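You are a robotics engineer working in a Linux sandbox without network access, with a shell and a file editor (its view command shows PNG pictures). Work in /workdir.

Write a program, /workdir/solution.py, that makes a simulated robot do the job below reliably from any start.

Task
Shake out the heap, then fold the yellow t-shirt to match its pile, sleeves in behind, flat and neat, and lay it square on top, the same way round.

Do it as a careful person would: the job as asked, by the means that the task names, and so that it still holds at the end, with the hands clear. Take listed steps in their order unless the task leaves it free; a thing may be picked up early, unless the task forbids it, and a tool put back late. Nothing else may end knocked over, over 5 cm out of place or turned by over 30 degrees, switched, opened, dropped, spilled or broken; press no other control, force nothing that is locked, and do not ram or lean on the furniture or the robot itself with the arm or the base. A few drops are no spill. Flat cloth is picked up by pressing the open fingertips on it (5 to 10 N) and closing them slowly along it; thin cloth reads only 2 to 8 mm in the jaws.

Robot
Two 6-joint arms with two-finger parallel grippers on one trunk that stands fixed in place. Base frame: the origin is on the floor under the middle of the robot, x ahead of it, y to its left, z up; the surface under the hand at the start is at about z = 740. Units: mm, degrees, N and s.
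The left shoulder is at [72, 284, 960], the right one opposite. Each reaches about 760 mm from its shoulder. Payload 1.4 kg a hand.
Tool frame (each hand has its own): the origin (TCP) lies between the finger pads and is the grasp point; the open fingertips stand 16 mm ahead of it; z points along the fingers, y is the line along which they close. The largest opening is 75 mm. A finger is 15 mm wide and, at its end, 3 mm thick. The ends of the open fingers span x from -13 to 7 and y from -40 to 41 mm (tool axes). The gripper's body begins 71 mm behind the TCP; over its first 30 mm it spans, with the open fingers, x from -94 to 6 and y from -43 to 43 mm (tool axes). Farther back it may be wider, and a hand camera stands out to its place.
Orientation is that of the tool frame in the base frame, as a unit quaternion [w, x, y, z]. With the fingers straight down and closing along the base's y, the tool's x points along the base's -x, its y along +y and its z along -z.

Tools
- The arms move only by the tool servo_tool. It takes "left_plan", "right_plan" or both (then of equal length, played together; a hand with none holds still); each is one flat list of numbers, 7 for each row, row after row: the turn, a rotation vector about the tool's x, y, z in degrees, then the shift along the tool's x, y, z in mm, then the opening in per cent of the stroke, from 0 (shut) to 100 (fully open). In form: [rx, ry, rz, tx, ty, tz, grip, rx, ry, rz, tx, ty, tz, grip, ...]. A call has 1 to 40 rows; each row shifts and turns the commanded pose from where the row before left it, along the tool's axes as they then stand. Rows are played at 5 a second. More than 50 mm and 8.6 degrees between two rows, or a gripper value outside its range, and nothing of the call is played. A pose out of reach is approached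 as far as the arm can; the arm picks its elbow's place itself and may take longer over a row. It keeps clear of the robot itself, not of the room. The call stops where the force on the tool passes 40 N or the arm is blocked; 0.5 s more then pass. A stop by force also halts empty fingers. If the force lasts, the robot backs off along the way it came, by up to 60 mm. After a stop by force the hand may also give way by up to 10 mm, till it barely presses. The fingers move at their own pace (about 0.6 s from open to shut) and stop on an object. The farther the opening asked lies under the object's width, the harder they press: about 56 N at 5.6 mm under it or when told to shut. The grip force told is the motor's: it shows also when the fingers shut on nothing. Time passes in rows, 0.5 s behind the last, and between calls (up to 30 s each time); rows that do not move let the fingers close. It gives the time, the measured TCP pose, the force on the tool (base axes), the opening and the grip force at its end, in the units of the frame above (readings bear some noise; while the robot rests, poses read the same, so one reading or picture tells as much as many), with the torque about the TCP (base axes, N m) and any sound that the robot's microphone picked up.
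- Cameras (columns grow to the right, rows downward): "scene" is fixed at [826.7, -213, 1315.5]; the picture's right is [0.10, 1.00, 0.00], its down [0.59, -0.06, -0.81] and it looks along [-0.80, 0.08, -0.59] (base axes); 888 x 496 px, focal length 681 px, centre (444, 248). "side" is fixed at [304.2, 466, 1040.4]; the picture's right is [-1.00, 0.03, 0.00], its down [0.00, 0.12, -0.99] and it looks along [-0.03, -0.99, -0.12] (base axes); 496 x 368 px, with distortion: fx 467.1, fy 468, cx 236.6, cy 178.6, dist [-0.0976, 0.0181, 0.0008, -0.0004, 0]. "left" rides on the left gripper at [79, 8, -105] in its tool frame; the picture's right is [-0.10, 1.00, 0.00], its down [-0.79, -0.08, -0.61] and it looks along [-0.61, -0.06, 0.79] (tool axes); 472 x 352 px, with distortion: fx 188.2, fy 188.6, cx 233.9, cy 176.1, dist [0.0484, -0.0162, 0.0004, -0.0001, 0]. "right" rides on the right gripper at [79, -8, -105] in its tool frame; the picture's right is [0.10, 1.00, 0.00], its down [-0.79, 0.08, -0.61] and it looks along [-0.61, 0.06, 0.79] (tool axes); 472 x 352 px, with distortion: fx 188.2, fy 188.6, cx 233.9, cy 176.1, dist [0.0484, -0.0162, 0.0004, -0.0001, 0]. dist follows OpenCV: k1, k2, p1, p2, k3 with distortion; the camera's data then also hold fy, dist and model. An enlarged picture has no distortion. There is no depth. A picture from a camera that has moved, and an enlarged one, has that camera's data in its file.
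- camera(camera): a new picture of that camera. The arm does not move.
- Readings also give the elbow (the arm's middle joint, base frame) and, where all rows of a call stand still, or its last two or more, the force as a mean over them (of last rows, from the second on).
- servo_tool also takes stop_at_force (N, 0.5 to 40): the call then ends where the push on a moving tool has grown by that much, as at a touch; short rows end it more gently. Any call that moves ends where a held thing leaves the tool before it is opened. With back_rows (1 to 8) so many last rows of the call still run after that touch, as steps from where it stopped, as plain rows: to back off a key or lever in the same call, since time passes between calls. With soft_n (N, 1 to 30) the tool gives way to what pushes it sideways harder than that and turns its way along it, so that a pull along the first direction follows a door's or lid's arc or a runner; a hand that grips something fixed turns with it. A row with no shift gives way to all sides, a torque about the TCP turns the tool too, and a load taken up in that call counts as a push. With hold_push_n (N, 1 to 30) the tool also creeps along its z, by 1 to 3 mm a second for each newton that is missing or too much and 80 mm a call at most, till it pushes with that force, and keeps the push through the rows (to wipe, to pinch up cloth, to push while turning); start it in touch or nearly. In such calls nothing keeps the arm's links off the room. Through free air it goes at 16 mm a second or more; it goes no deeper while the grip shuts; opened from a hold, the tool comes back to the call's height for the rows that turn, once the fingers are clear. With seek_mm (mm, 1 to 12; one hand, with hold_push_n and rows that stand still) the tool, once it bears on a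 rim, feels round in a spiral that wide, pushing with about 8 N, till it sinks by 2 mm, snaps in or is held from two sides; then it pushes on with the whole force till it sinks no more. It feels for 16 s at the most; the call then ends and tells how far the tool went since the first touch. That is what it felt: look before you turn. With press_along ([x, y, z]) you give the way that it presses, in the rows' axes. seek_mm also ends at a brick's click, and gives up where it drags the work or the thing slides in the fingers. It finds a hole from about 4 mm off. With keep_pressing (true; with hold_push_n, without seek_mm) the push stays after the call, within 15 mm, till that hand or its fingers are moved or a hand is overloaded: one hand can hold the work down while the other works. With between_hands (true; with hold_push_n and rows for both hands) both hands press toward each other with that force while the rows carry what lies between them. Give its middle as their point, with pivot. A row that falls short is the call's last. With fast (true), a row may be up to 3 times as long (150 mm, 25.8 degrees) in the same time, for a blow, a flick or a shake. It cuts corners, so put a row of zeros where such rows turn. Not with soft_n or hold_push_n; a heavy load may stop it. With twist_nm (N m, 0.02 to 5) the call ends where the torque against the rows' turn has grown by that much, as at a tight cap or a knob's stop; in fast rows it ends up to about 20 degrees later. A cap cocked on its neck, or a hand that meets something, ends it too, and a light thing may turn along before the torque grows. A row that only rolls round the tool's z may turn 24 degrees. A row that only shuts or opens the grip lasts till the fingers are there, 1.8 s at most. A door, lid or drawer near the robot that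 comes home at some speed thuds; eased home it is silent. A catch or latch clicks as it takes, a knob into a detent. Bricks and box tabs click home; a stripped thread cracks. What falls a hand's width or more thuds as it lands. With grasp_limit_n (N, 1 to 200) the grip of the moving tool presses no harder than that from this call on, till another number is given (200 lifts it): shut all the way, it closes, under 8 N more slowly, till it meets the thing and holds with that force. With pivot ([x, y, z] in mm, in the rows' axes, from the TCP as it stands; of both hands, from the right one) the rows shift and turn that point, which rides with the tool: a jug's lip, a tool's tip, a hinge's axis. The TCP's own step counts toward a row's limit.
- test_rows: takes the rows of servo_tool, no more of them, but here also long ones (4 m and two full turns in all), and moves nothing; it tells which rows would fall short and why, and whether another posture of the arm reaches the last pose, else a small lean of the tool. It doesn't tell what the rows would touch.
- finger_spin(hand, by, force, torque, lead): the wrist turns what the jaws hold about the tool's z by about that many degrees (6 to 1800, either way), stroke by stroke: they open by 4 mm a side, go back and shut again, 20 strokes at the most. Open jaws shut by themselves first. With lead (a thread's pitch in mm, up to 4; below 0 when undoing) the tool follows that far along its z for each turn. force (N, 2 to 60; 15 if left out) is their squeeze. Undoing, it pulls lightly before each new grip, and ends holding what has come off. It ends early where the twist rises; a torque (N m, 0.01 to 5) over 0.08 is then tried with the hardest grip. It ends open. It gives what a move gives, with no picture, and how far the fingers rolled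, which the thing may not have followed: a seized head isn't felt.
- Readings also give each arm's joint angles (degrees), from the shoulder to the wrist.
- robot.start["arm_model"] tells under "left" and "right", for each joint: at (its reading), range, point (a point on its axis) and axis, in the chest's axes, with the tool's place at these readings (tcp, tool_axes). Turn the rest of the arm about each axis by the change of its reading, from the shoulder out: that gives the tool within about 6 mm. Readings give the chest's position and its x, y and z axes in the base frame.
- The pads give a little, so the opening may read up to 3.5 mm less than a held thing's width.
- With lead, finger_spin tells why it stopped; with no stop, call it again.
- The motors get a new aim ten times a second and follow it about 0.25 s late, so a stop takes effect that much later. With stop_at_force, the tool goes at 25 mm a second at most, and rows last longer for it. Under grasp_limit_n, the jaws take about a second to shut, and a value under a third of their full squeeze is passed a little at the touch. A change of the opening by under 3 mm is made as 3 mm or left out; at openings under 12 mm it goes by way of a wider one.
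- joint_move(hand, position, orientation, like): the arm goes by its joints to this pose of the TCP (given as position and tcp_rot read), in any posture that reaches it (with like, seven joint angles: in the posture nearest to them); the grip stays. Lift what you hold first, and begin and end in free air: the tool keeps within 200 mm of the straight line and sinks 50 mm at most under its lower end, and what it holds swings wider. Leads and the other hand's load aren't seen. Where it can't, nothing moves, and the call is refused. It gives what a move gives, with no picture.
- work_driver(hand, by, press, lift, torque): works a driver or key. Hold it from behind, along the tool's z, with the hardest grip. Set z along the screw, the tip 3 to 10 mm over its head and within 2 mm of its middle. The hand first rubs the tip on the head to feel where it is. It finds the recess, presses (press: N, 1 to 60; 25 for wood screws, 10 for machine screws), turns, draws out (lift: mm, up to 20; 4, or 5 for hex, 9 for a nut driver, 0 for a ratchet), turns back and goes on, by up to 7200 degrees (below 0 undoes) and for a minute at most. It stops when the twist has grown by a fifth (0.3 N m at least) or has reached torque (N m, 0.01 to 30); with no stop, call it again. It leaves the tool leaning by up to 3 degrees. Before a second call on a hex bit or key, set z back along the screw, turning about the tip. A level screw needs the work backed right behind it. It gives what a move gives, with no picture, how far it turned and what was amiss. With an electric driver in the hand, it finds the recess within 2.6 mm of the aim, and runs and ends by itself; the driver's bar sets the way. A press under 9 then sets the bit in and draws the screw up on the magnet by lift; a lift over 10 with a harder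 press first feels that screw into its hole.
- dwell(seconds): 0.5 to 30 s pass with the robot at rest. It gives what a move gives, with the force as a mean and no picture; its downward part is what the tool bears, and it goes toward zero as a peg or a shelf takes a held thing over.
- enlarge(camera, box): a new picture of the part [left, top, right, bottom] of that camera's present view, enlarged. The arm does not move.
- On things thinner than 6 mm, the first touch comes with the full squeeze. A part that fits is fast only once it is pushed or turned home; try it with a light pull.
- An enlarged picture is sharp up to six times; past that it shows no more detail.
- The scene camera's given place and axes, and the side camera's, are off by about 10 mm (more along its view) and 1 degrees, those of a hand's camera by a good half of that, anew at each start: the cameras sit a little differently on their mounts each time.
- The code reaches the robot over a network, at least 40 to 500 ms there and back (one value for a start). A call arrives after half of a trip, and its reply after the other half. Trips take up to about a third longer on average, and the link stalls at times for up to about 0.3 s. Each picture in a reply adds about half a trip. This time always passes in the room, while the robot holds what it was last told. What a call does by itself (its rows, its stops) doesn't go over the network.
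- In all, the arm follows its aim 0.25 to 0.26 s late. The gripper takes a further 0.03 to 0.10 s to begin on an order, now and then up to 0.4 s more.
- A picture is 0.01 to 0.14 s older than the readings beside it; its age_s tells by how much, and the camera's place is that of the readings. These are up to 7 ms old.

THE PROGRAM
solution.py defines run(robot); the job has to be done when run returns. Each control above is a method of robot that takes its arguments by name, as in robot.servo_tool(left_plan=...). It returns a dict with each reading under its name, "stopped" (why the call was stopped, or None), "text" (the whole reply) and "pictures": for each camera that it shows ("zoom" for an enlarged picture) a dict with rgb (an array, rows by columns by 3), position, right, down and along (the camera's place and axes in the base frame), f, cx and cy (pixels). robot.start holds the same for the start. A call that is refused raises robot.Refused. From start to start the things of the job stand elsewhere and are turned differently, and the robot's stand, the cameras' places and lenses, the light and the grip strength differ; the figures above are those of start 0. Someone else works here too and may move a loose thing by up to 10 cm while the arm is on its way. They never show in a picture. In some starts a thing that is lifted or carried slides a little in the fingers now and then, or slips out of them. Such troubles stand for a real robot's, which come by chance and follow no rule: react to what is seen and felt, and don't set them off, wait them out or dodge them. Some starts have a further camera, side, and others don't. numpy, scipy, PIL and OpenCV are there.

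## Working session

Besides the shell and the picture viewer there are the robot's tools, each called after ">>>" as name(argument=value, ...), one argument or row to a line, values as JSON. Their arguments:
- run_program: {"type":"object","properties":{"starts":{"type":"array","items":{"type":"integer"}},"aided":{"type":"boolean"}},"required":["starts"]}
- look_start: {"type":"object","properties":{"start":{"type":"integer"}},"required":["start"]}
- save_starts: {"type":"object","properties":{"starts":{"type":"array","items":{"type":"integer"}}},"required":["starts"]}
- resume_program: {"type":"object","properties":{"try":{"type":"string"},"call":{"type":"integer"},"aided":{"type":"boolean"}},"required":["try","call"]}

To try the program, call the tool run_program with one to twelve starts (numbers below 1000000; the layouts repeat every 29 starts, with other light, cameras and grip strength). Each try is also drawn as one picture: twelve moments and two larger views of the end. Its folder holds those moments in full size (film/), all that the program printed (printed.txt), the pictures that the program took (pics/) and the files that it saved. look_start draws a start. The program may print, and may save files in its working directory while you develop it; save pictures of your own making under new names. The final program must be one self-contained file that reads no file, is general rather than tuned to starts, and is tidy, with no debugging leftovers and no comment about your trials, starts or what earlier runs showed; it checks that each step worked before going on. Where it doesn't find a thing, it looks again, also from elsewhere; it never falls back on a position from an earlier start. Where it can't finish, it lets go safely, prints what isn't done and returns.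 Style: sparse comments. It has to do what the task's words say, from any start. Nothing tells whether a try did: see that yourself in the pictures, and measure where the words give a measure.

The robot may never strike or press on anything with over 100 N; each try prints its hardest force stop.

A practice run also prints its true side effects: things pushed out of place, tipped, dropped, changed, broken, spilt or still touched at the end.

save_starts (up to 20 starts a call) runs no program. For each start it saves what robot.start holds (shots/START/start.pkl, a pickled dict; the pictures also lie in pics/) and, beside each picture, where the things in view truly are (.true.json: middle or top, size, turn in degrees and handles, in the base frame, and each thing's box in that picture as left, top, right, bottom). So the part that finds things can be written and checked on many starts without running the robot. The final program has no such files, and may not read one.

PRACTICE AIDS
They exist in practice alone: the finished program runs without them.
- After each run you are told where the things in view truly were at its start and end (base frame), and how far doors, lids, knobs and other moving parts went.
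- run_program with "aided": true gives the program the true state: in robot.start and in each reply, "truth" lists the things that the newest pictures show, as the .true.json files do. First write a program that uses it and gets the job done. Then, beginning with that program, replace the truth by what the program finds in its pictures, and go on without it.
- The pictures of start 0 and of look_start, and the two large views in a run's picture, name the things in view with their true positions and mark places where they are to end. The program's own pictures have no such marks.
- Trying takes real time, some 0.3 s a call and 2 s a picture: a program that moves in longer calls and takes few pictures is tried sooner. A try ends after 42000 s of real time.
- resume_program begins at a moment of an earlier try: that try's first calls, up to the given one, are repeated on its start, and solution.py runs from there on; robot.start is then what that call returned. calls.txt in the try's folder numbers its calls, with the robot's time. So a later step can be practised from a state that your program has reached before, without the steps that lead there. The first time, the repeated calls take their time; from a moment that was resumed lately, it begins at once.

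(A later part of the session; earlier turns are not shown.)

```bash
cd /workdir/dev; sed -n 420,520p p_job.py; cat dv.py; cat e63.py; cat mk.py
```

```text
                shape = self.fold_sides(shape)
                strip = Box(self.mask, shape.down)
                if rounds_left and (strip.fill < 0.92 or abs(strip.size - self.home.size - PLUMP)[0] > 27):
                    continue
                pack = self.halve(shape)
                if self.matches(pack) or not rounds_left:
                    return pack
        raise Failed("the shirt could not be folded")

    def halve(self, shape):
        for _ in range(3):
            strip = Box(self.mask, -shape.down)
            self.attempt(self.fold_in_half, strip)
            self.look_at_shirt(strip.middle - 90 * strip.collar)
            if Box(self.mask, strip.collar).size[1] < HEM[1] - 60:
                return self.find_pack(self.middle, -strip.collar)
        raise Failed("the shirt could not be folded in half")

    # -- stacking

    def draw_onto(self, pack, pile):
        """Takes the folded shirt by the ends of its fold and draws it up over the pile's collar edge, low so that it stays shut."""
        self.mask, self.cloth = pack.mask, GRID[pack.mask]
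        pack = pack.moved(pack.place(0, max(0, 192 - pack.size[1]) / 2), 0)
        near = pack.across * np.sign(pack.across @ -self.into)
        out = {"left": near, "right": -near}
        held = self.pinch(**{h: Grip(extreme(self.cloth, out[h] - pack.collar, 30) - 4 * out[h], 0.15 * out[h] - pack.collar, 10, 20) for h in BASE})
        local = {h: np.array([pack.across, pack.collar]) @ (held[h] + 5 * out[h] - pack.middle) for h in BASE}
        self.note("held at", local["left"], local["right"])
        rows, travel = [], np.linalg.norm(pile.middle - pack.middle)
        for short, height in ((travel - 12, 10), (215, 50), (160, 66), (110, 80), (60, 90), (22, 66), (1, 32), (-8, 14)):
            box = pack.between(pile, min(1.0, (travel - short) / (travel - 100)))
            box.middle = box.middle + (short - (box.middle - pile.middle) @ pile.collar) * pile.collar
            rows.append(self.pair({h: at(box.place(*local[h]) + self.shift[h], self.level + height) for h in BASE}, pack.turn_to(box)))
        self.go(speed=24, **self.both(rows))
        self.stacked, self.level = True, self.level + 32
        self.note("laid", *BASE)
        self.note("snap")
        self.let_go(**{h: unit(0.4 * out[h] - pile.collar) for h in BASE})
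        self.clear_left()

    def beside(self, pack):
        xy = pack.middle - 240 * pack.collar
        xy += self.into * max(0, self.edge + 100 - xy @ self.into)
        return xy + self.along * (240 - (pack.middle - xy) @ pack.collar)

    def stack(self, pack):
        """Both hands are needed to move the folded shirt, so the pile is brought to where both reach."""
        before = self.pile
        self.find_pile(before.middle, before.collar)
        if np.linalg.norm(self.pile.middle - before.middle) > 30:
            self.home = self.home.moved(self.home.middle + self.pile.middle - before.middle, before.turn_to(self.pile))
        self.draw_pile(self.spot(self.beside(pack) @ self.along + 45, 105), 45)
        self.push_pile(pack.moved(self.beside(pack) + 100 * (self.along + self.into), 0), 130, 12)
        for _ in range(3):
            pack = self.find_pack(pack.middle, pack.collar)
            self.draw_pile(self.beside(pack), 28)
            self.note("checkpoint")
            pack = self.find_pack(pack.middle, pack.collar)
            if max(pack.size) < 250 and np.linalg.norm(pack.middle - self.pile.middle) > 150:
                self.attempt(self.draw_onto, pack, self.pile)
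            self.find_pile(self.pile.middle, self.pile.collar)
            if self.stacked:
                break
        if not self.stacked or (self.pile.size - self.home.size - PLUMP).max() > 35:
            raise Failed("the folded shirt does not lie square on its pile")

    def fold_and_stack(self):
        self.learn_bench()
        self.make_room()
        self.stack(self.fold())

    def work(self):
        for step in (self.fold_and_stack, self.put_pile_back):
            try:
                step()
            except (Failed, self.robot.Refused) as failure:
                self.note("GAVE UP", failure)
                print("Not done:", failure)
                self.release()
            if self.home is None:
                return
        self.release()


def run(robot):
    Job(robot).work()


# ================================================================ dev only
import pickle, time, base64, zlib, os
np.set_printoptions(precision=0, suppress=True, linewidth=200)
LATER = 0
LOG = open("log.txt", "w", buffering=1)
T0 = time.time()


def say(*a):
    print(*a, file=LOG)


def tab(u, v, z):
    return np.array([(u + v) / 2 ** .5, (u - v) / 2 ** .5, z])


def uv(p):
    p = np.array(p, float)
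    return np.r_[(p[0] + p[1]) / 2 ** .5, (p[0] - p[1]) / 2 ** .5, p[2:]]


STAND = {s: (0, 0) for s in range(29)}
for ss, d in [((6, 16, 26, 27), (0, 50)), ((1, 8, 28), (50, 0)), ((2, 10), (-50, 50)), ((5,), (-50, 100)), ((19, 21), (-100, 50))]:
    for s in ss:
        STAND[s] = d


class Proxy:
    def __init__(self, robot, count=0):
        self.r, self.n, self.start, self.Refused = robot, count, robot.start, robot.Refused
        self.t = robot.start["time"]
        self.truth = {}
        self.piles = None
        self.both = []
        self.take(robot.start)

    def take(self, r):
        piles = [t for t in r.get("truth", []) if "folded" in t["name"]]
        if piles:
            self.piles = max(piles, key=lambda t: t["centre"][2])
            self.both = piles
        for t in r.get("truth", []):
            self.truth[t["name"]] = t

    @property
    def shirt(self):
        return self.truth.get("yellow t-shirt")

    def __getattr__(self, name):
        f = getattr(self.r, name)

        def call(**kw):
            t0 = time.time()
            r = f(**kw)
            self.n += 1
            self.take(r)
            if "time" in r:
                self.t = r["time"]
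            for l in r.get("text", "").split("\n"):
                if "out of reach" in l or "leant" in l:
                    say("   !! call", self.n, l[:170])
            if r.get("stopped"):
                say("   !! call", self.n, name, "stopped:", r["stopped"])
            return r
        return call


def show(g, tag, *hands):
    for h in hands or ["right"]:
        say("%-8s #%d t=%.1f %s" % (tag, g.robot.n, g.robot.t, h[0]), "uv", uv(g.position(h)), "err", uv(g.reading(h)[0] - g.command[h][0]),
            "F", uv(g.force(h)), "open", g.opening(h), "st", g.target(h)[1])


def show_truth(g, tag):
    t = g.robot.shirt
    if t:
        say("==", tag, "#%d" % g.robot.n, "t=%.0f" % g.robot.t, "top", t.get("top_z"), "open", t.get("lies_open"))


def dump(g, tag, views, **more):
    pickle.dump(dict(views=[v.__dict__ for v in views], truth=g.robot.truth, pile=g.robot.piles, cal={h: c.__dict__ for h, c in g.cal.items()}, **more),
                open("v%03d_%s.pkl" % (g.robot.n, tag), "wb"))


def packed(v):
    return ("@" + type(v).__name__, v.__dict__) if isinstance(v, (Box, Shape)) else v


def unpacked(v):
    if isinstance(v, tuple) and v and isinstance(v[0], str) and v[0].startswith("@"):
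        o = object.__new__(globals()[v[0][1:]])
        o.__dict__.update(v[1])
        return o
    return v


def checkpoint(g, **more):
    state = {k: packed(v) for k, v in g.__dict__.items() if k not in ("robot", "last", "cal", "views")}
    data = dict(n=g.robot.n, start=g.robot.number, rig=state, cal={h: c.__dict__ for h, c in g.cal.items()}, truth=g.robot.truth, piles=g.robot.piles,
                last={k: v for k, v in g.last.items() if k not in ("pictures", "arm_model")}, more={k: packed(v) for k, v in more.items()})
    data = pickle.dumps(data)
    if not FAKE:
        open("c%03d.pkl" % g.robot.n, "wb").write(zlib.compress(data))


def begin(robot):
    if RESUME is None:
        p = Proxy(robot)
        p.number = which(robot)
        return Job(p), {}
    c = pickle.loads(zlib.decompress(base64.b64decode(RESUME)))
    p = Proxy(robot, c["n"])
    p.number = c["start"]
    p.truth = {**c["truth"], **p.truth}
    p.piles = p.piles or c["piles"]
    p.start = c["last"]
    g = Job(p)
    g.__dict__.update({k: unpacked(v) for k, v in c["rig"].items()})
    for h in g.cal:
        g.cal[h].__dict__.update(c["cal"][h])
    return g, {k: unpacked(v) for k, v in c["more"].items()}


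def which(robot):
    table = {0: [270.4, -22.9, 985.1, 264.1, -293.0, 982.9], 1: [272.0, -12.9, 985.1, 293.8, -356.4, 983.1], 2: [269.3, -33.0, 985.1, 318.3, -431.6, 983.5], 3: [302.5, 302.1, 981.9, 263.9, -291.6, 982.4], 4: [271.3, -16.7, 985.3, 262.5, -293.9, 982.7], 5: [305.7, 297.9, 982.8, 280.9, -393.2, 983.1], 6: [269.6, -38.9, 985.6, 261.9, -296.2, 983.0], 7: [272.3, -7.2, 985.1, 242.2, -308.6, 1024.0], 8: [271.4, 11.7, 984.9, 280.1, -277.0, 1032.7], 9: [271.4, 1.0, 985.1, 264.3, -290.9, 982.4], 10: [270.7, -20.7, 985.3, 301.9, -360.0, 983.1], 11: [302.8, 299.7, 982.5, 289.8, -335.6, 983.4], 12: [270.1, -32.7, 985.9, 332.1, -344.9, 984.2], 13: [305.6, 301.1, 982.8, 261.7, -361.6, 982.5], 14: [271.6, -1.0, 984.9, 238.6, -362.8, 982.5], 15: [269.9, -14.0, 984.9, 268.6, -288.4, 1009.7], 16: [271.8, -19.9, 985.8, 253.1, -300.3, 1007.7], 17: [271.5, -20.0, 985.6, 266.0, -383.9, 982.8], 18: [272.0, -2.7, 985.1, 249.2, -304.0, 982.5], 19: [274.4, -46.9, 985.1, 323.9, -392.4, 983.3], 20: [271.8, -31.2, 985.5, 328.2, -380.2, 983.2], 21: [305.8, 297.9, 983.9, 331.4, -370.6, 983.3], 22: [271.6, -0.5, 984.9, 245.4, -373.8, 982.6], 23: [269.1, -39.0, 985.7, 280.1, -357.4, 982.8], 24: [272.4, -19.5, 985.5, 270.3, -323.3, 982.4], 25: [305.5, 300.0, 982.4, 279.1, -435.8, 982.9], 26: [270.7, -21.7, 986.0, 247.5, -304.4, 982.6], 27: [270.0, -33.1, 985.9, 244.1, -372.9, 1005.3], 28: [273.0, -19.0, 985.2, 301.4, -407.8, 983.2]}
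    key = np.array(robot.start["left_position"] + robot.start["right_position"])
    return min(table, key=lambda s: np.linalg.norm(key - table[s]))


FAKE = os.getcwd().startswith("/tmp/fake")


def T(u, v):
    return tab(u, v, 0)[:2]


def H(du, dv):
    return heading(T(du, dv))


def note(g, tag, *what):
    if tag == "views":
        if not FAKE:
            dump(g, what[0], what[1])
        t = g.robot.shirt or {}
        say("==", what[0], "#%d t=%.0f real %.0f" % (g.robot.n, g.robot.t, time.time() - T0), "top", t.get("top_z"), "open", t.get("lies_open"),
            *[(*uv(t["centre"][:2]).round().astype(int).tolist(), round((-45 - t["yaw"]) % 360)) for t in g.robot.both if what[0] == "find"])
    elif tag == "snap":
        if not FAKE:
            g.robot.camera(camera="scene")
    elif tag == "checkpoint":
        checkpoint(g)
    elif tag == "box":
        b = what[0]
        say("    box", uv(b.middle), "theta %.0f" % ((45 - heading(b.collar)) % 360), b.size, "fill %.2f" % b.fill)
    elif what and all(isinstance(w, str) and w in BASE for w in what):
        show(g, tag, *what)
    else:
        say("   ", tag, *[np.round(w, 2) if isinstance(w, (float, np.floating)) else np.array(w) if isinstance(w, list) else w for w in what])


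Hands.note = note


import traceback
_plan=Rig.plan
def plan(g,paths,speed,turn):
    try: return _plan(g,paths,speed,turn)
    except Stopped:
        say('CLOSE',[f.name for f in traceback.extract_stack()[-5:-1]],'gap now',gap(g.command))
        for h in BASE: say('   now',h,uv(g.target(h)[0]),g.target(h)[1])
        for h in paths:
            for pt in paths[h]: say('    ',h,None if pt[0] is None else uv(pt[0]),pt[1])
        raise
Rig.plan=plan


def run(robot):
    g, _ = begin(robot)
    g.work()
    say("END", g.robot.t, "home", uv(g.home.middle), "pile", uv(g.pile.middle), g.home.turn_to(g.pile), g.home.size, g.pile.size)
import sys,base64
# mk.py experiment.py [checkpoint.pkl]
parts=[open('/workdir/dev/'+f).read() for f in ('p_geo.py','p_rig.py','p_see.py','p_hands.py','p_job.py','dv.py')]
res='RESUME = None\n' if len(sys.argv)<3 or sys.argv[2]=='-' else 'RESUME = "%s"\n'%base64.b64encode(open(sys.argv[2],'rb').read()).decode()
extra=''.join(a+'\n' for a in sys.argv[3:])
open('/workdir/solution.py','w').write(''.join(parts)+'\n'+res+extra+open('/workdir/dev/'+sys.argv[1]).read())
compile(open('/workdir/solution.py').read(),'s','exec')
```

```bash
cd /workdir/dev; cat p_hands.py
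```

```text
# ---------------------------------------------------------------- handling cloth

def tool_axes(closing, tilt=(0.0, 0.0)):
    """Fingers down and closing along a heading, then tilted by a horizontal vector of degrees."""
    return turned(np.r_[-left_of(tilt), 0]) @ rot(UP, closing - 90) @ rot(Y, 180)


SPAN, FLIP = 425.0, 25.0
Grip = namedtuple("Grip", "xy normal scoop tolerance turn", defaults=(0, 30.0, 0.0))
Bite = namedtuple("Bite", "p R opening shift scoop")


class Hands(Rig):
    shift, level = {}, 40.0

    def level_poses(self, hand, p, closings):
        """Poses at p with both fingertips level, for each closing heading and tilt, and how awkward each one is."""
        closing, tilt = (a.ravel() for a in np.meshgrid(closings, np.arange(-64, 65, 4.0), indexing="ij"))
        R = rot(UP, closing - 90) @ rot(Y, 180 - tilt)
        p = p + np.outer(7.5 * np.abs(np.sin(np.radians(tilt))), UP)
        roll = inverse(hand, p, R)[0][5]
        good = reachable(hand, p, R, self.front) & (slack(hand, p - 20 * UP, R) > 3) & (slack(hand, p + 50 * UP, R) > 3) & (abs(roll) < 104)
        cost = (tilt / 35) ** 2 + (roll / 200) ** 2 + (np.maximum(BEAM + 70 - (p + R @ BULK[0])[:, 0], 0) / 30) ** 2
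        return p, R, closing, roll, np.where(good, cost, np.inf)

    def pinch_poses(self, hand, grip):
        """Level poses that close along the grip's normal or near it and leave room to turn."""
        xy = grip.xy + self.front[:2] * max(0, self.front[2] + 18 - grip.xy @ self.front[:2])
        p, R, closing, roll, cost = self.level_poses(hand, at(xy), heading(grip.normal) + np.arange(0, 360, 7.5))
        return p, R, cost + (wrap(closing - heading(grip.normal), 180) / grip.tolerance) ** 2 + (np.maximum(abs(roll - grip.turn) - 105, 0) / 30) ** 2

    def poses_like(self, hand, wanted, first, last):
        """Poses at last whose stance also reaches first, and how far each one is from the wanted axes."""
        stances = np.mgrid[-32:73:8, -48:49:8, -104:105:13].reshape(3, -1)
        before, R = (axes_of(hand, p, stances) for p in (first, last))
        parts = last + BULK @ np.swapaxes(R, 1, 2)
        grazing = (sample(grown(self.clutter, 35), parts[..., :2]) > 0) & (parts[..., 2] < TABLE + 120)
        good = reachable(hand, first, before, self.front) & reachable(hand, last, R, self.front) & ~grazing.any(1)
        return np.tile(last, (len(R), 1)), R, np.where(good, np.sum((before - wanted) ** 2 * [1, 3, 1], axis=(1, 2)), np.inf)

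    def choose_poses(self, options, wish=20):
        """Of each hand's poses, the least awkward ones that keep the arms off the beam and apart, if they can by as much as wished."""
        def rated(hand, cost, p, R):
            return cost + (max(0, 14 - beam_gap(skeleton(hand, p, R))) / 9) ** 2, skeleton(hand, p + 62 * UP, R), (p, R)

        ranked = [[rated(h, cost[k], p[k], R[k]) for k in np.argsort(cost)[:200] if np.isfinite(cost[k])] for h, (p, R, cost) in options.items()]
        best, least = None, np.inf
        for option in sorted(itertools.product(*ranked), key=lambda poses: sum(pose[0] for pose in poses)):
            costs, arms, poses = zip(*option)
            if sum(costs) >= least:
                break
            room = clearance(arms) if len(arms) > 1 else np.inf
            cost = sum(costs) + (max(0, wish - room) / 16) ** 2
            if room > 20 and cost < least:
                best, least = dict(zip(options, poses)), cost
        if best is None:
            raise OutOfReach("the cloth lies out of reach")
        return best

    def bite(self, p, R, normal, scoop, deeper):
        """How to close on the cloth. The inner fingertip stays and pins it; in a scoop the outer one starts on the table beyond its edge."""
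        way = R[:2, 1] * np.sign(R[:2, 1] @ normal + 1e-6)
        plain = Bite(p - np.r_[normal * deeper, 0], R, 26.0, -way * 11 * min(1.0, 2 * way @ normal), False)
        if not scoop:
            return plain
        rims = [min(54, to_rim(grown(self.mask, 4), p[:2], side * way)) for side in (1, -1)]
        if sum(rims) <= 60:
            return Bite(p + np.r_[way * (rims[0] - rims[1]) / 2 - normal * deeper, 0], R, sum(rims) + 10, np.zeros(2), True)
        way, rim = (way, rims[0]) if rims[0] <= rims[1] + 25 * way @ normal else (-way, rims[1])
        if rim > 33:
            return plain
        outer, inner = rim + 4 - deeper, scoop + deeper
        tilted = rot(np.r_[left_of(way), 0], min(8, 13.5 - inner / 2)) @ R
        return Bite(p + np.r_[way * (outer - inner) / 2, 3], tilted, outer + inner, -way * (outer + inner - 5) / 2, True)

    def approach(self, poses, grips, above):
        paths = {}
        for h, (p, stance) in poses.items():
            now, hover = self.target(h)[0], 90 if h == "right" else max(above, 55)
            lifted, over = (np.r_[now[:2], max(now[2], p[2] + hover)], None, None), (p + hover * UP, stance, grips[h])
            paths[h] = [lifted, over if h == "right" else lifted, over, (p + above * UP, None, None)]
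        self.go(speed=75, turn=16, **paths)

    def aim(self, hand, p, height):
        """The command that brings the hovering hand over p, by its own camera and its tracking error."""
        self.shift[hand], agreement = misplacement(self.view(hand), self.mask, self.pile.mask, p[:2], height)
        self.note("aim", hand, uv(self.shift[hand]), agreement, self.lag(hand))
        if agreement < 0.6:
            raise Failed("the cloth is not where it was seen")
        return p + np.r_[self.shift[hand] - self.lag(hand)[:2], 0]

    def depth(self, hand, p, extra):
        """How far below a surface the hand is commanded so as to press on it: the arm is softer the farther it reaches."""
        return np.interp(np.linalg.norm((p - BASE[hand])[:2]), [220, 350, 700], [4, 9 + extra, 24 + extra])

    def pressing(self, hand, p, depth):
        """The command that presses at p; a stretched arm would slide outward."""
        out = (p - BASE[hand])[:2]
        return p - np.r_[unit(out) * min(19, depth * np.interp(np.linalg.norm(out), [420, 560, 700], [0.1, 0.5, 0.62])), depth]

    def press(self, points, extra=0.0):
        """Sets the fingertips down until the soft arm gives way, and tells how deep each hand is then commanded."""
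        depth = {h: self.depth(h, p, extra) for h, p in points.items()}
        paths = {h: [(p + 8 * UP, None, None), (self.pressing(h, p, depth[h]), None, None, 3)] for h, p in points.items()}
        for _ in range(4):
            self.go(speed=18, **paths)
            short = [h for h in points if self.lag(h)[2] < min(11, self.depth(h, points[h], 0) + 3) and self.force(h)[2] < 12]
            if not short:
                break
            depth.update({h: 1.2 * depth[h] + 4 for h in short})
            paths = {h: [(self.pressing(h, p, depth[h]), None, None, 2)] for h, p in points.items()}
        return depth

    def pinch(self, **grips):
        """Takes the cloth at its edge and tells which mapped points the hands hold. A hand that misses bites deeper."""
        chosen, empty = self.choose_poses({h: self.pinch_poses(h, grip) for h, grip in grips.items()}, 40), list(grips)
        for deeper in (0, 7, 12):
            self.close_on({h: self.bite(*chosen[h], unit(grips[h].normal), grips[h].scoop * (deeper < 10), deeper) for h in empty})
            if not deeper:
                untouched = dict(self.shift)
            empty = [h for h in grips if self.opening(h) < 1.5]
            if not empty:
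                held, self.shift = {h: self.position(h)[:2] - self.shift[h] for h in grips}, untouched
                return held
        raise Failed("the fingers did not catch the cloth")

    def close_on(self, bites):
        width = {h: b.opening / 0.75 for h, b in bites.items()}
        meet = {h: np.r_[b.shift, 0] for h, b in bites.items()}
        camera = min((b.R @ BULK[0])[2] for b in bites.values())
        self.approach({h: (b.p, stance_of(h, b.p, b.R)) for h, b in bites.items()}, width, np.clip(85 - camera, 34, 70))
        points = {h: self.aim(h, b.p, 8 if b.scoop else 3) for h, b in bites.items()}
        depth = self.press(points, 3)
        self.note("pressed", *points)
        lead = {h: b.scoop * abs(left_of((b.p - BASE[h])[:2]) @ unit(b.shift) / 600) ** 2 for h, b in bites.items()}
        steps = ((0.35, 0.6, 0), (0.7, 1, 2), (1, 0.8, 0), (1, 0.3, 3))
        self.go(**{h: [(self.pressing(h, p + meet[h] * (k + ahead * lead[h]), depth[h] + sink), None, width[h] * max(0, 1 - 1.2 * k))
                       for k, ahead, sink in steps] for h, p in points.items()})
        self.note("closed", *points)
        self.go(**{h: [(p + meet[h] + 12 * UP, None, 0)] for h, p in points.items()})
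        self.note("pinched", *points)

    def holding(self, *hands):
        return all(self.opening(h) > 0.6 for h in hands)

    def tilted(self, hand, p, tilt, turn=0.0):
        """The stance at p that keeps the present closing heading, turned, and tilts the fingers."""
        return stance_of(hand, p, tool_axes(self.closing(hand) + turn, tilt))

    def let_go(self, width=36, **away):
        """Opens a little and draws the fingers off, each hand its given way, and up."""
        steps = ((2, 0, 0.6), (6, 0, 1), (22, 3, 1), (32, 20, 1), (34, 70, 1))
        self.go(**{h: [(self.target(h)[0] + np.r_[way * a, b], None, width * c) for a, b, c in steps] for h, way in away.items()})

    def closing(self, hand):
        R = axes_of(hand, *self.target(hand))
        upright = turned(np.degrees(np.arccos(-R[2, 2])) * unit(np.cross(R[:, 2], -UP))) @ R
        return heading(upright[:2, 1])

    def upright(self, hand, p, closing, most=20):
        """A stance with the fingers down; the left hand leans away from the right arm when it comes near."""
        stance = stance_of(hand, p, tool_axes(closing))
        if hand == "right":
            return stance
        return 30, np.interp(p[:2] @ self.along, [-40, 100], [-25, 0]), np.clip(stance[2], -30, most)

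    def pair(self, points, turn):
        """Poses for both hands close together, leaning apart as far as they must."""
        inward = unit((points["left"] - points["right"])[:2])
        for lean in range(0, 40, 4):
            stances = {"left": np.add(self.upright("left", points["left"], self.closing("left") + turn, 100), (lean, 0, 0)),
                       "right": self.tilted("right", points["right"], inward * lean, turn)}
            poses = {h: within_reach(h, points[h], stances[h], self.front) for h in BASE}
            if clearance([skeleton(h, p, axes_of(h, p, stance)) for h, (p, stance) in poses.items()]) > 16:
                break
        return {h: (*pose, None) for h, pose in poses.items()}

    def take_line(self):
        """Notes how far apart the hands hold the cloth and how they stand to the line between them."""
        line = (self.position("right") - self.position("left"))[:2]
        self.apart = np.linalg.norm(line)
        self.twist = {h: self.closing(h) - heading(line) for h in BASE}

    def line(self, middle, height, across):
        """Both hands holding the cloth along across, which points from the left hand to the right."""
        points = {h: at(middle + side * across * self.apart / 2, height) for h, side in zip(BASE, (-1, 1))}
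        return {h: (p, self.upright(h, p, heading(across) + self.twist[h]), None) for h, p in points.items()}

    def both(self, rows):
        return {h: [row[h] for row in rows] for h in BASE}

    def stretch(self, middle, height, across, step):
        """Draws the hands apart until the cloth holds them back."""
        while self.apart < SPAN:
            self.apart = min(self.apart + step, SPAN)
            self.go(**self.both([self.line(middle, height, across)]))
            span = np.linalg.norm(self.position("left") - self.position("right"))
            self.note("stretch", self.apart, span)
            if np.linalg.norm(self.target("left")[0] - self.target("right")[0]) > span + 16 or not self.holding(*BASE):
                self.apart = span + 2
                break

    def clear_left(self):
        p = self.target("left")[0]
        self.go(speed=90, turn=18, left=[(0.5 * (p + PARKED["left"]) + 30 * UP, (25, 0, 0), None), (PARKED["left"], (10, 0, 0), 100)])

    def turn_over(self, outward, goal, arch, floor=13):
        """Carries the edge in the right hand over to goal in an arch, turning the hand as the cloth turns."""
        start = self.position("right")[:2]
        turn = np.clip(-2 * wrap(self.closing("right") - heading(outward), 180), -60, 60)
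        height = arch * np.linalg.norm(goal - start) / 2
        points = [at(start + (goal - start) * (1 - np.cos(a)) / 2, floor + max(0, height - floor + 3) * np.sin(a)) for a in np.radians([40, 70, 100, 130, 160, 180])]
        self.go(speed=35, turn=14, right=[(p, self.tilted("right", p, outward * 40 * k, turn * k), None) for p, k in zip(points, (0.1, 0.3, 0.55, 0.8, 1, 1))])
        self.note("folded", "right")
        self.let_go(right=-outward)

    def turn_over_with_both(self, down, pull, goals):
        """Lifts the edge in both hands, draws the cloth back by pull, and carries the edge over to the goals."""
        flip = rot(np.r_[left_of(down), 0], FLIP)
        ends = self.choose_poses({h: self.poses_like(h, flip @ axes_of(h, *self.target(h)), at(goals[h], 20), at(goals[h] + 62 * down, 40)) for h in BASE})
        paths = {}
        for h, (end, R) in ends.items():
            start, stance = self.position(h)[:2] + pull, self.target(h)[1]
            way, change = goals[h] - start, stance_of(h, end, R) - stance
            paths[h] = [(at(start + 16 * down - back, 62), None, None) for back in (pull, 0)]
            for a in np.radians([65, 95, 125, 150, 168, 180]):
                share = (1 - np.cos(a)) / 2
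                paths[h].append((at(start + way * share, 20 + (0.37 * way @ down - 20) * np.sin(a)), stance + change * share, None))
        self.go(speed=32, **paths)
        self.note("halved", *BASE)
        self.let_go(26, left=1.8 * down, right=1.8 * down)
        self.clear_left()

    def slide(self, start, goal, closing, turn, height=4.0, extra=3.0):
        """Presses the open fingertips on cloth and slides it over the table, turning it."""
        closings = np.arange(0, 360, 5.0)
        steps = [self.level_poses("right", at(start + (goal - start) * k, height), closings + turn * k) for k in np.linspace(0, 1, 7)]
        costs = np.array([cost.reshape(len(closings), -1) for *_, cost in steps])
        rolls = np.take_along_axis(np.array([step[3] for step in steps]).reshape(costs.shape), costs.argmin(2)[..., None], 2)[..., 0]
        totals = costs.min(2).sum(0) + (wrap(closings - closing, 180) / 15) ** 2 + np.where(np.abs(np.diff(rolls, axis=0)).max(0) > 90, np.inf, 0)
        if np.isinf(totals.min()):
            raise OutOfReach("the cloth cannot be slid that far")
        picks = totals.argmin() * costs.shape[2] + costs[:, totals.argmin()].argmin(1)
        poses = [(p[k], stance_of("right", p[k], R[k])) for (p, R, *_), k in zip(steps, picks)]
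        self.approach({"right": poses[0]}, {"right": 100}, 30)
        lag = self.lag("right") * [1, 1, 0]
        depth = self.press({"right": poses[0][0] - lag}, extra)["right"]
        self.note("pressed", "right")
        depths = depth * np.array([self.depth("right", p, extra) for p, _ in poses]) / self.depth("right", poses[0][0], extra)
        self.go(speed=22, turn=8, right=[(self.pressing("right", p, d), stance, None) for (p, stance), d in zip(poses[1:], depths[1:])])
        self.go(right=[(self.target("right")[0] + np.r_[goal - self.position("right")[:2], 0], None, None)])
        self.note("slid", "right")
        self.go(right=[(at(goal, height + 15), None, None), (at(goal, height + 90), None, None)])

    def rise(self, *hands):
        low = [h for h in hands if self.target(h)[0][2] < TABLE + 110]
        if low:
            self.go(**{h: [(at(self.target(h)[0], 150), None, None)] for h in low})

    def draw(self, start, goal):
        """Draws the pile by the flat of a finger, set short of its middle to keep the hand's body off it, and feels its height."""
        out = start - BASE["right"][:2]
        p, way = at(start - unit(out) * np.clip(np.linalg.norm(out) - 705, 32, 50), self.level), np.r_[goal - start, 0]
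        self.rise("right")
        self.go(right=[(p + 80 * UP, (58, 0, 90), 0), (p + 20 * UP, None, None)])
        self.press({"right": p}, 18)
        self.note("on pile", "right")
        end = self.position("right") + way + 6 * UP
        self.go(speed=16, right=[(self.target("right")[0] + way, None, None)])
        self.go(speed=16, right=[(self.target("right")[0] + (end - self.position("right")) * [1, 1, 0], None, None)])
        self.note("drawn", "right")
        self.go(right=[(end + 12 * UP, None, None), (end + 110 * UP, (30, 0, 45), 100)])
        self.level = end[2] - TABLE

    def shunt(self, points, most):
        """Pushes with the shut fingertips through points with the way they face, leaning sideways by most degrees, and backs off."""
        roll = np.copysign(90, np.mean([wrap(heading(facing) - radial("right", xy)) for xy, facing in points]))

        def pose(xy, facing, short, height):
            reach = np.linalg.norm(xy - BASE["right"][:2])
            side = np.interp(reach, [520, 680], [26, 3]) * np.sin(np.radians(heading(facing) - radial("right", xy)))
            return at(xy - short * facing, height), (np.interp(reach, [450, 700], [32, 58]), np.clip(side, -most, most), roll), 0

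        self.reached = 0
        self.rise("right")
        self.go(right=[pose(*points[0], 50, 130), pose(*points[0], 42, 36)])
        self.go(speed=16, right=[pose(*points[0], 38, 12), pose(*points[0], 26, 7)])
        self.note("behind", "right")
        lag = self.lag("right")
        points = [(xy - lag[:2], facing) for xy, facing in points]
        with suppress(Stopped):
            self.go(speed=14, turn=5, guard=14, right=[pose(*point, 0, 5.5 - 0.8 * lag[2]) for point in points])
        self.note("pushed", "right")
        self.reached = np.argmin([np.linalg.norm(xy - self.position("right")[:2]) for xy, _ in points])
        self.go(right=[pose(self.target("right")[0][:2], points[self.reached][1], *back) for back in ((30, 12), (60, 60), (80, 150))])

    def survey(self, xy, near=-190, far=170):
        """Views from above of the table around xy."""
        head, radius = radial("right", xy), np.linalg.norm(xy - BASE["right"][:2])
        radii = np.clip(np.linspace(radius + near + 30, radius + far - 110, 3 if far - near > 300 else 2), 220, 500)
        self.rise("right")
        return [self.look("right", polar("right", head, r, 1000), (0, 0, 0)) for r in radii]

    def inspect(self, xy):
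        """Two views of a small thing, from its left and from its right."""
        distance = np.linalg.norm(xy - BASE["right"][:2])
        radius, spread = np.interp(distance, [270, 460, 790], [190, 370, 540]), np.degrees(58 / distance)
        self.rise("right")
        return [self.look("right", polar("right", radial("right", xy) + side * spread, radius, 1000), (0, 0, 0)) for side in (-1, 1)]

    def note(self, *what):
        pass
```

```bash
cd /workdir/dev; cat p_see.py
```

```text
# ---------------------------------------------------------------- seeing

CELL = 2.0
ORIGIN = np.array([-40.0, -880.0])
GRID = ORIGIN + CELL * np.stack(np.meshgrid(np.arange(540), np.arange(560), indexing="ij"), -1)


def chroma(rgb):
    logs = np.log(cv2.GaussianBlur(rgb.astype(np.float32), (0, 0), 0.8) + 4)
    return logs[..., :2] - logs[..., 1:]


def table_colour(views, clear):
    tints = np.vstack([chroma(v.rgb)[clear][::7] for v in views])
    colour = np.median(tints[tints[:, 0] < np.percentile(tints[:, 0], 20)], axis=0)
    for _ in range(4):
        colour = tints[np.linalg.norm(tints - colour, axis=1) < 0.06].mean(0)
    return colour


def classes(view):
    """Per pixel, from 0 to 1: yellow cloth, bare table, red print, blue print."""
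    a, b = np.moveaxis(chroma(view.rgb) - view.colour, -1, 0)
    soft = lambda x: np.clip(0.5 + x / 0.08, 0, 1)
    yellow = soft(np.minimum.reduce([a - 0.19, b - 0.05, 0.32 + 0.6 * b - a]))
    table = soft(np.minimum(0.15 - a, b + 0.12))
    return np.dstack([yellow, table, soft(a - 0.62 - 0.7 * np.maximum(b, 0)), soft(np.minimum(-0.27 - b, 0.45 - a))]).astype(np.float32)


def disc(mm):
    size = 2 * int(mm / CELL) + 1
    return cv2.getStructuringElement(cv2.MORPH_ELLIPSE, (size, size))


def grown(mask, mm):
    return (cv2.dilate if mm > 0 else cv2.erode)(mask.astype(np.uint8), disc(abs(mm))) > 0


def pieces(mask, least=1500.0):
    labels, count = ndimage.label(mask)
    areas = np.bincount(labels.ravel())[1:] * CELL ** 2
    return [labels == k + 1 for k in np.argsort(-areas) if areas[k] >= least]


def sample(field, points):
    cells = np.moveaxis((np.asarray(points, float) - ORIGIN) / CELL, -1, 0)
    return ndimage.map_coordinates(field.astype(np.float32), cells.reshape(2, -1), order=1, mode="nearest").reshape(cells.shape[1:])


def outline(mask):
    contours, _ = cv2.findContours(mask.astype(np.uint8), cv2.RETR_EXTERNAL, cv2.CHAIN_APPROX_NONE)
    return ORIGIN + CELL * max(contours, key=len)[:, 0, ::-1]


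def inside(polygon):
    cells = ((np.asarray(polygon) - ORIGIN) / CELL)[:, ::-1]
    return cv2.fillPoly(np.zeros(GRID.shape[:2], np.uint8), [np.round(cells * 8).astype(np.int32)], 1, shift=3) > 0


class TopView:
    """The views drawn onto a level plane. Cloth is what no good view sees as bare table."""

    def __init__(self, views, height=3.0):
        plane = np.dstack([GRID, np.full(GRID.shape[:2], TABLE + height)]).astype(np.float32)
        layers, steep = [], []
        for v in views:
            u, w = np.moveaxis(v.project(plane).astype(np.float32), -1, 0)
            layers.append(cv2.remap(np.dstack([classes(v), v.rgb]), u, w, cv2.INTER_LINEAR))
            ray = plane - v.p
            span = np.linalg.norm(ray, axis=-1)
            steep.append(cv2.remap(v.clear.astype(np.uint8), u, w, cv2.INTER_NEAREST) * (ray[..., 2] / span) ** 2 * 400 / span)
        layers, steep = np.array(layers), np.array(steep, np.float32)
        weight = (steep / (steep.max(0) + 1e-6)) ** 8
        blend = np.einsum("vij,vijc->ijc", weight, layers) / (weight.sum(0)[..., None] + 1e-6)
        self.quality = steep.max(0)
        self.rgb = blend[..., 4:]
        good = steep > 0.3 * self.quality
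        self.table = np.max(layers[..., 1] * good, axis=0) > 0.5
        self.surely_table = np.sum((layers[..., 1] > 0.5) * good, axis=0) > 0.8 * good.sum(0)
        self.yellow, self.red, self.blue = (blend[..., k] > 0.5 for k in (0, 2, 3))
        body = grown(grown((self.yellow | self.blue | self.red) & ~self.table, -3), 3)
        self.cloth = ndimage.binary_fill_holes(grown(grown(body, 6), -6)) & ~self.table


def patch(view, xy, reach, height):
    """The square of a level plane around xy as a view shows it (1 for cloth, -1 for table, else 0), and its points."""
    points = ORIGIN + CELL * (np.stack(np.mgrid[-reach:reach + 1, -reach:reach + 1], -1) + np.round((xy - ORIGIN) / CELL))
    u, w = np.moveaxis(view.project(np.dstack([points, np.full(points.shape[:2], TABLE + height)])).astype(np.float32), -1, 0)
    kinds = classes(view)
    lit = view.rgb.max(2) > 0.25 * np.percentile(view.rgb, 90)
    return cv2.remap((kinds[..., 0] - kinds[..., 1]) * lit, u, w, cv2.INTER_LINEAR), points


def best_shift(score, cost):
    search = len(score) // 2
    shifts = CELL * np.stack(np.mgrid[-search:search + 1, -search:search + 1], -1)
    best = np.unravel_index(np.argmax(score - (shifts ** 2).sum(-1) * cost), score.shape)
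    return shifts[best], score[best]


def misplacement(view, mask, other, xy, height):
    """How far the cloth near xy, as a close view shows it, lies from where it was mapped, and how well the two then agree."""
    seen, points = patch(view, xy, 39, height)
    seen = (seen * sample(~grown(other, 16), points))[11:-11, 11:-11]
    shift, score = best_shift(cv2.matchTemplate(2 * sample(mask, points) - 1, seen, cv2.TM_CCORR) / (np.abs(seen).sum() + 50), 1e-4)
    return -shift, score


def align(views, mask):
    """Shifts a row of views so that each shows the edges of the flat cloth where its neighbour does."""
    layers, shifts = [], [np.zeros(2)]
    for v in views:
        seen, points = patch(v, GRID[mask].mean(0), 150, 3)
        layers.append(seen * (np.linalg.norm(points - v.p[:2], axis=-1) < v.p[2] - TABLE))
    near = sample(grown(mask, 24), points)
    for first, second in zip(layers, layers[1:]):
        weight = near * abs(second) * grown(grown(abs(first) > 0.5, 8), -28)
        score = -cv2.matchTemplate(first, second[10:-10, 10:-10], cv2.TM_SQDIFF, mask=weight[10:-10, 10:-10])
        shifts.append(shifts[-1] + best_shift(score, 0.4)[0])
    for v, shift in zip(views, shifts - np.mean(shifts, axis=0)):
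        v.p = v.p + np.r_[shift, 0]


def to_rim(mask, xy, way):
    steps = np.arange(0, 100, 1.0)
    return steps[np.r_[sample(mask, xy + np.outer(steps[:-1], way)) < 0.5, True].argmax()]


def from_rim(mask, xy, way, depth):
    return xy + way * (to_rim(mask, xy, way) - depth)


def extreme(points, direction, depth=23.0):
    """The middle of the cloth that lies farthest along a direction."""
    reach = points @ unit(direction)
    tip = points[reach.argmax()]
    return points[(reach > reach.max() - depth) & (np.linalg.norm(points - tip, axis=1) < 100)].mean(0)


def cap(points, tip, depth):
    """The middle of the cloth that lies nearest to a tip."""
    away = np.linalg.norm(points - tip, axis=1)
    return points[away < away.min() + depth].mean(0)


def tip_pairs(mask, lowest):
    """Pairs of tips of a tangled shirt. Two sleeves, or both ends of the hem, cost least: no armpit or long crease parts them."""
    rim = outline(mask)[::3]
    fill = sample(cv2.filter2D(mask.astype(np.float32), -1, disc(65) / disc(65).sum()), rim) + np.linspace(0, 1e-3, len(rim))
    tips = np.nonzero((fill <= np.where(cdist(rim, rim) < 90, fill, 1).min(1)) & (fill < 0.39))[0]
    for a, b in itertools.permutations(tips, 2):
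        arc = (a + np.arange((b - a) % len(rim) + 1)) % len(rim)
        length, outward = np.linalg.norm(rim[a] - rim[b]), left_of(unit(rim[a] - rim[b]))
        hull = cv2.convexHull(np.float32([*rim[arc], *(rim[arc] - 500 * outward)]))
        notch = max(cv2.pointPolygonTest(hull, tuple(p), True) for p in rim[arc])
        crease = length > 320 and ((rim[arc] - rim[a]) @ outward).max() < 30
        blunt, passed = np.maximum(fill[[a, b]] - 0.31, 0).sum(), np.maximum(0.35 - fill[np.intersect1d(arc[1:-1], tips)], 0).sum()
        if length > 150:
            yield min(notch / 16, 2.5) + 2 * crease + 35 * (blunt + passed) + 3 * max(0, -outward @ lowest) ** 2, rim[[a, b]]


def distances(mask):
    """Signed distance to the mask's edge, positive outside."""
    inner, outer = (cv2.distanceTransform(m.astype(np.uint8), cv2.DIST_L2, 5) for m in (mask, ~mask))
    return CELL * np.where(mask, 0.5 - inner, outer - 0.5)


# Half the outline of a flat t-shirt: across from its middle, and down from beside the neck.
HALF = np.array([(0, 15), (30, 12), (48, 0), (125, 38), (230, 100), (176, 168), (145, 152), (145, 390), (0, 390)], float)
EDGES = ("neck", "neck", "shoulder", "sleeve", "sleeve", "sleeve", "side", "hem")
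HEM = HALF[7]
TRACE = [(name, sign, p * [sign, 1]) for sign in (1, -1) for name, a, b in zip(EDGES, HALF, HALF[1:])
         for p in np.linspace(a, b, int(np.linalg.norm(b - a) / 12) + 1, endpoint=False)]
PART, SIDE, POINTS = (np.array(column) for column in zip(*TRACE))


class Shape:
    """A flat t-shirt's place on the table."""

    def __init__(self, neck, down):
        self.neck, self.down, self.across = np.asarray(neck, float), unit(down), left_of(unit(down))

    def place(self, points):
        return self.neck + np.asarray(points, float) @ [self.across, self.down]

    def local(self, points):
        return (points - self.neck) @ np.transpose([self.across, self.down])

    def misfit(self, points):
        return np.minimum(np.abs(self.off[points]), 20).sum() / max(1, points.sum())

    def area(self):
        return inside(self.place(np.vstack([HALF, HALF[::-1] * [-1, 1]])))


def fit_shirt(mask, axis):
    """The flat t-shirt, lying roughly along that heading, whose outline follows the mask best."""
    field, middle = distances(mask), np.array([0.0, 190.0])
    weight = np.where(PART == "sleeve", 0.5, 1.0)
    centres = GRID[mask].mean(0) + np.mgrid[-72:73:12, -72:73:12].reshape(2, -1).T

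    def cost(centres, angle, limit):
        shape = Shape((0, 0), toward(angle))
        off = np.abs(sample(field, centres[:, None] + shape.place(POINTS - middle)))
        return np.minimum(off, limit) @ weight / weight.sum()

    angles = axis + np.r_[-36:37:6, 144:217:6]
    coarse = np.array([cost(centres, angle, 30) for angle in angles])
    starts = np.argsort(coarse.min(1))[:6]
    best = min((minimize(lambda x: cost(x[None, :2], x[2], 20)[0], x, method="Nelder-Mead",
                         options=dict(initial_simplex=x + np.vstack([np.zeros(3), np.diag([6, 6, 3])]), xatol=0.3, fatol=0.02))
                for x in (np.r_[centres[coarse[k].argmin()], angles[k]] for k in starts)), key=lambda r: r.fun)
    shape = Shape(best.x[:2] - toward(best.x[2]) * middle[1], toward(best.x[2]))
    shape.off, shape.share = sample(field, shape.place(POINTS)), mask.sum() / shape.area().sum()
    shape.error = shape.misfit(SIDE != 0) + 30 * (mask & ~shape.area()).sum() / mask.sum()
    return shape


def refit(shape, mask, sides):
    """The shape followed by its neck, its hem and the sides that still lie open."""
    field, points = distances(mask), POINTS[(abs(POINTS[:, 0]) < 66) | np.isin(SIDE, sides)]
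    weight = np.where(points[:, 1] < 20, 4, 1)
    moved = lambda x: Shape(shape.neck + x[:2], toward(heading(shape.down) + x[2]))
    best = minimize(lambda x: np.minimum(np.abs(sample(field, moved(x).place(points))), 20) @ weight / weight.sum(), np.zeros(3), method="Nelder-Mead",
                    options=dict(initial_simplex=np.vstack([np.zeros(3), np.diag([8, 8, 3])]), xatol=0.3, fatol=0.02))
    return moved(best.x)


def front_edge(surface):
    """The table's edge that faces the robot, as a unit normal into the table and its distance."""
    rim = outline(surface)
    best = 0
    for angle in np.arange(-80, 80, 0.5):
        into = toward(angle)
        facing = rim[(sample(surface, rim + 25 * into) > 0.5) & (sample(surface, rim - 25 * into) < 0.5)]
        counts = np.convolve(np.histogram(facing @ into, np.arange(150, 600, 2))[0], np.ones(4), "same")
        if counts.max() > best:
            best, points = counts.max(), facing[np.abs(facing @ into - 150 - 2 * counts.argmax()) < 6]
    normal = np.linalg.svd(points - points.mean(0), full_matrices=False)[2][1]
    normal *= np.sign(normal @ points[0])
    return np.r_[normal, np.mean(points @ normal)]


class Box:
    """A folded shirt's outline: its middle, the way its collar points, its width and its length."""

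    def __init__(self, mask, collar):
        rim = outline(mask)
        angle = cv2.minAreaRect(rim.astype(np.float32))[2]
        self.collar = toward(heading(collar) + wrap(angle - heading(collar), 90))
        self.across = left_of(self.collar)
        low, high = np.percentile(rim @ np.transpose([self.across, self.collar]), [6, 94], axis=0)
        self.middle = (low + high) / 2 @ [self.across, self.collar]
        self.size = high - low
        self.fill = mask.sum() * CELL ** 2 / np.prod(self.size)

    def place(self, across, along):
        return self.middle + across * self.across + along * self.collar

    def moved(self, middle, turn):
        box = copy.copy(self)
        box.middle, box.collar = middle, toward(heading(self.collar) + turn)
        box.across = left_of(box.collar)
        return box

    def turn_to(self, other):
        return wrap(heading(other.collar) - heading(self.collar))

    def between(self, other, k):
        return self.moved(self.middle + k * (other.middle - self.middle), k * self.turn_to(other))


def nearest(masks, xy):
    if not masks:
        raise Failed("no yellow cloth is to be seen")
    return min(masks, key=lambda m: np.linalg.norm(GRID[m].mean(0) - xy))


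def measure(views, near, height, collar, other):
    """The outline of a flat stack of cloth: what covers both the table and the plane of its top, less the other cloth if they touch."""
    low, top = TopView(views, 0.2 * height), TopView(views, 0.8 * height)
    for cloth in (low.cloth & top.cloth, low.cloth & top.cloth & ~grown(other, 6)):
        mask = nearest(pieces(grown(grown(cloth, -8), 8), 12000), near)
        if mask.sum() * CELL ** 2 < 50000:
            break
    red, blue = (GRID[layer & mask] for layer in (top.red, top.blue))
    if collar is None:
        if min(len(red), len(blue)) < 20:
            raise Failed("the print on the pile is not to be seen")
        collar = left_of(np.linalg.svd(blue - blue.mean(0), full_matrices=False)[2][0])
        collar *= np.sign(collar @ (red.mean(0) - blue.mean(0)))
    box = Box(mask, collar)
    box.mask, box.red, box.hidden = mask, red, GRID[grown(mask, 8) & (top.quality == 0)]
    return box
```

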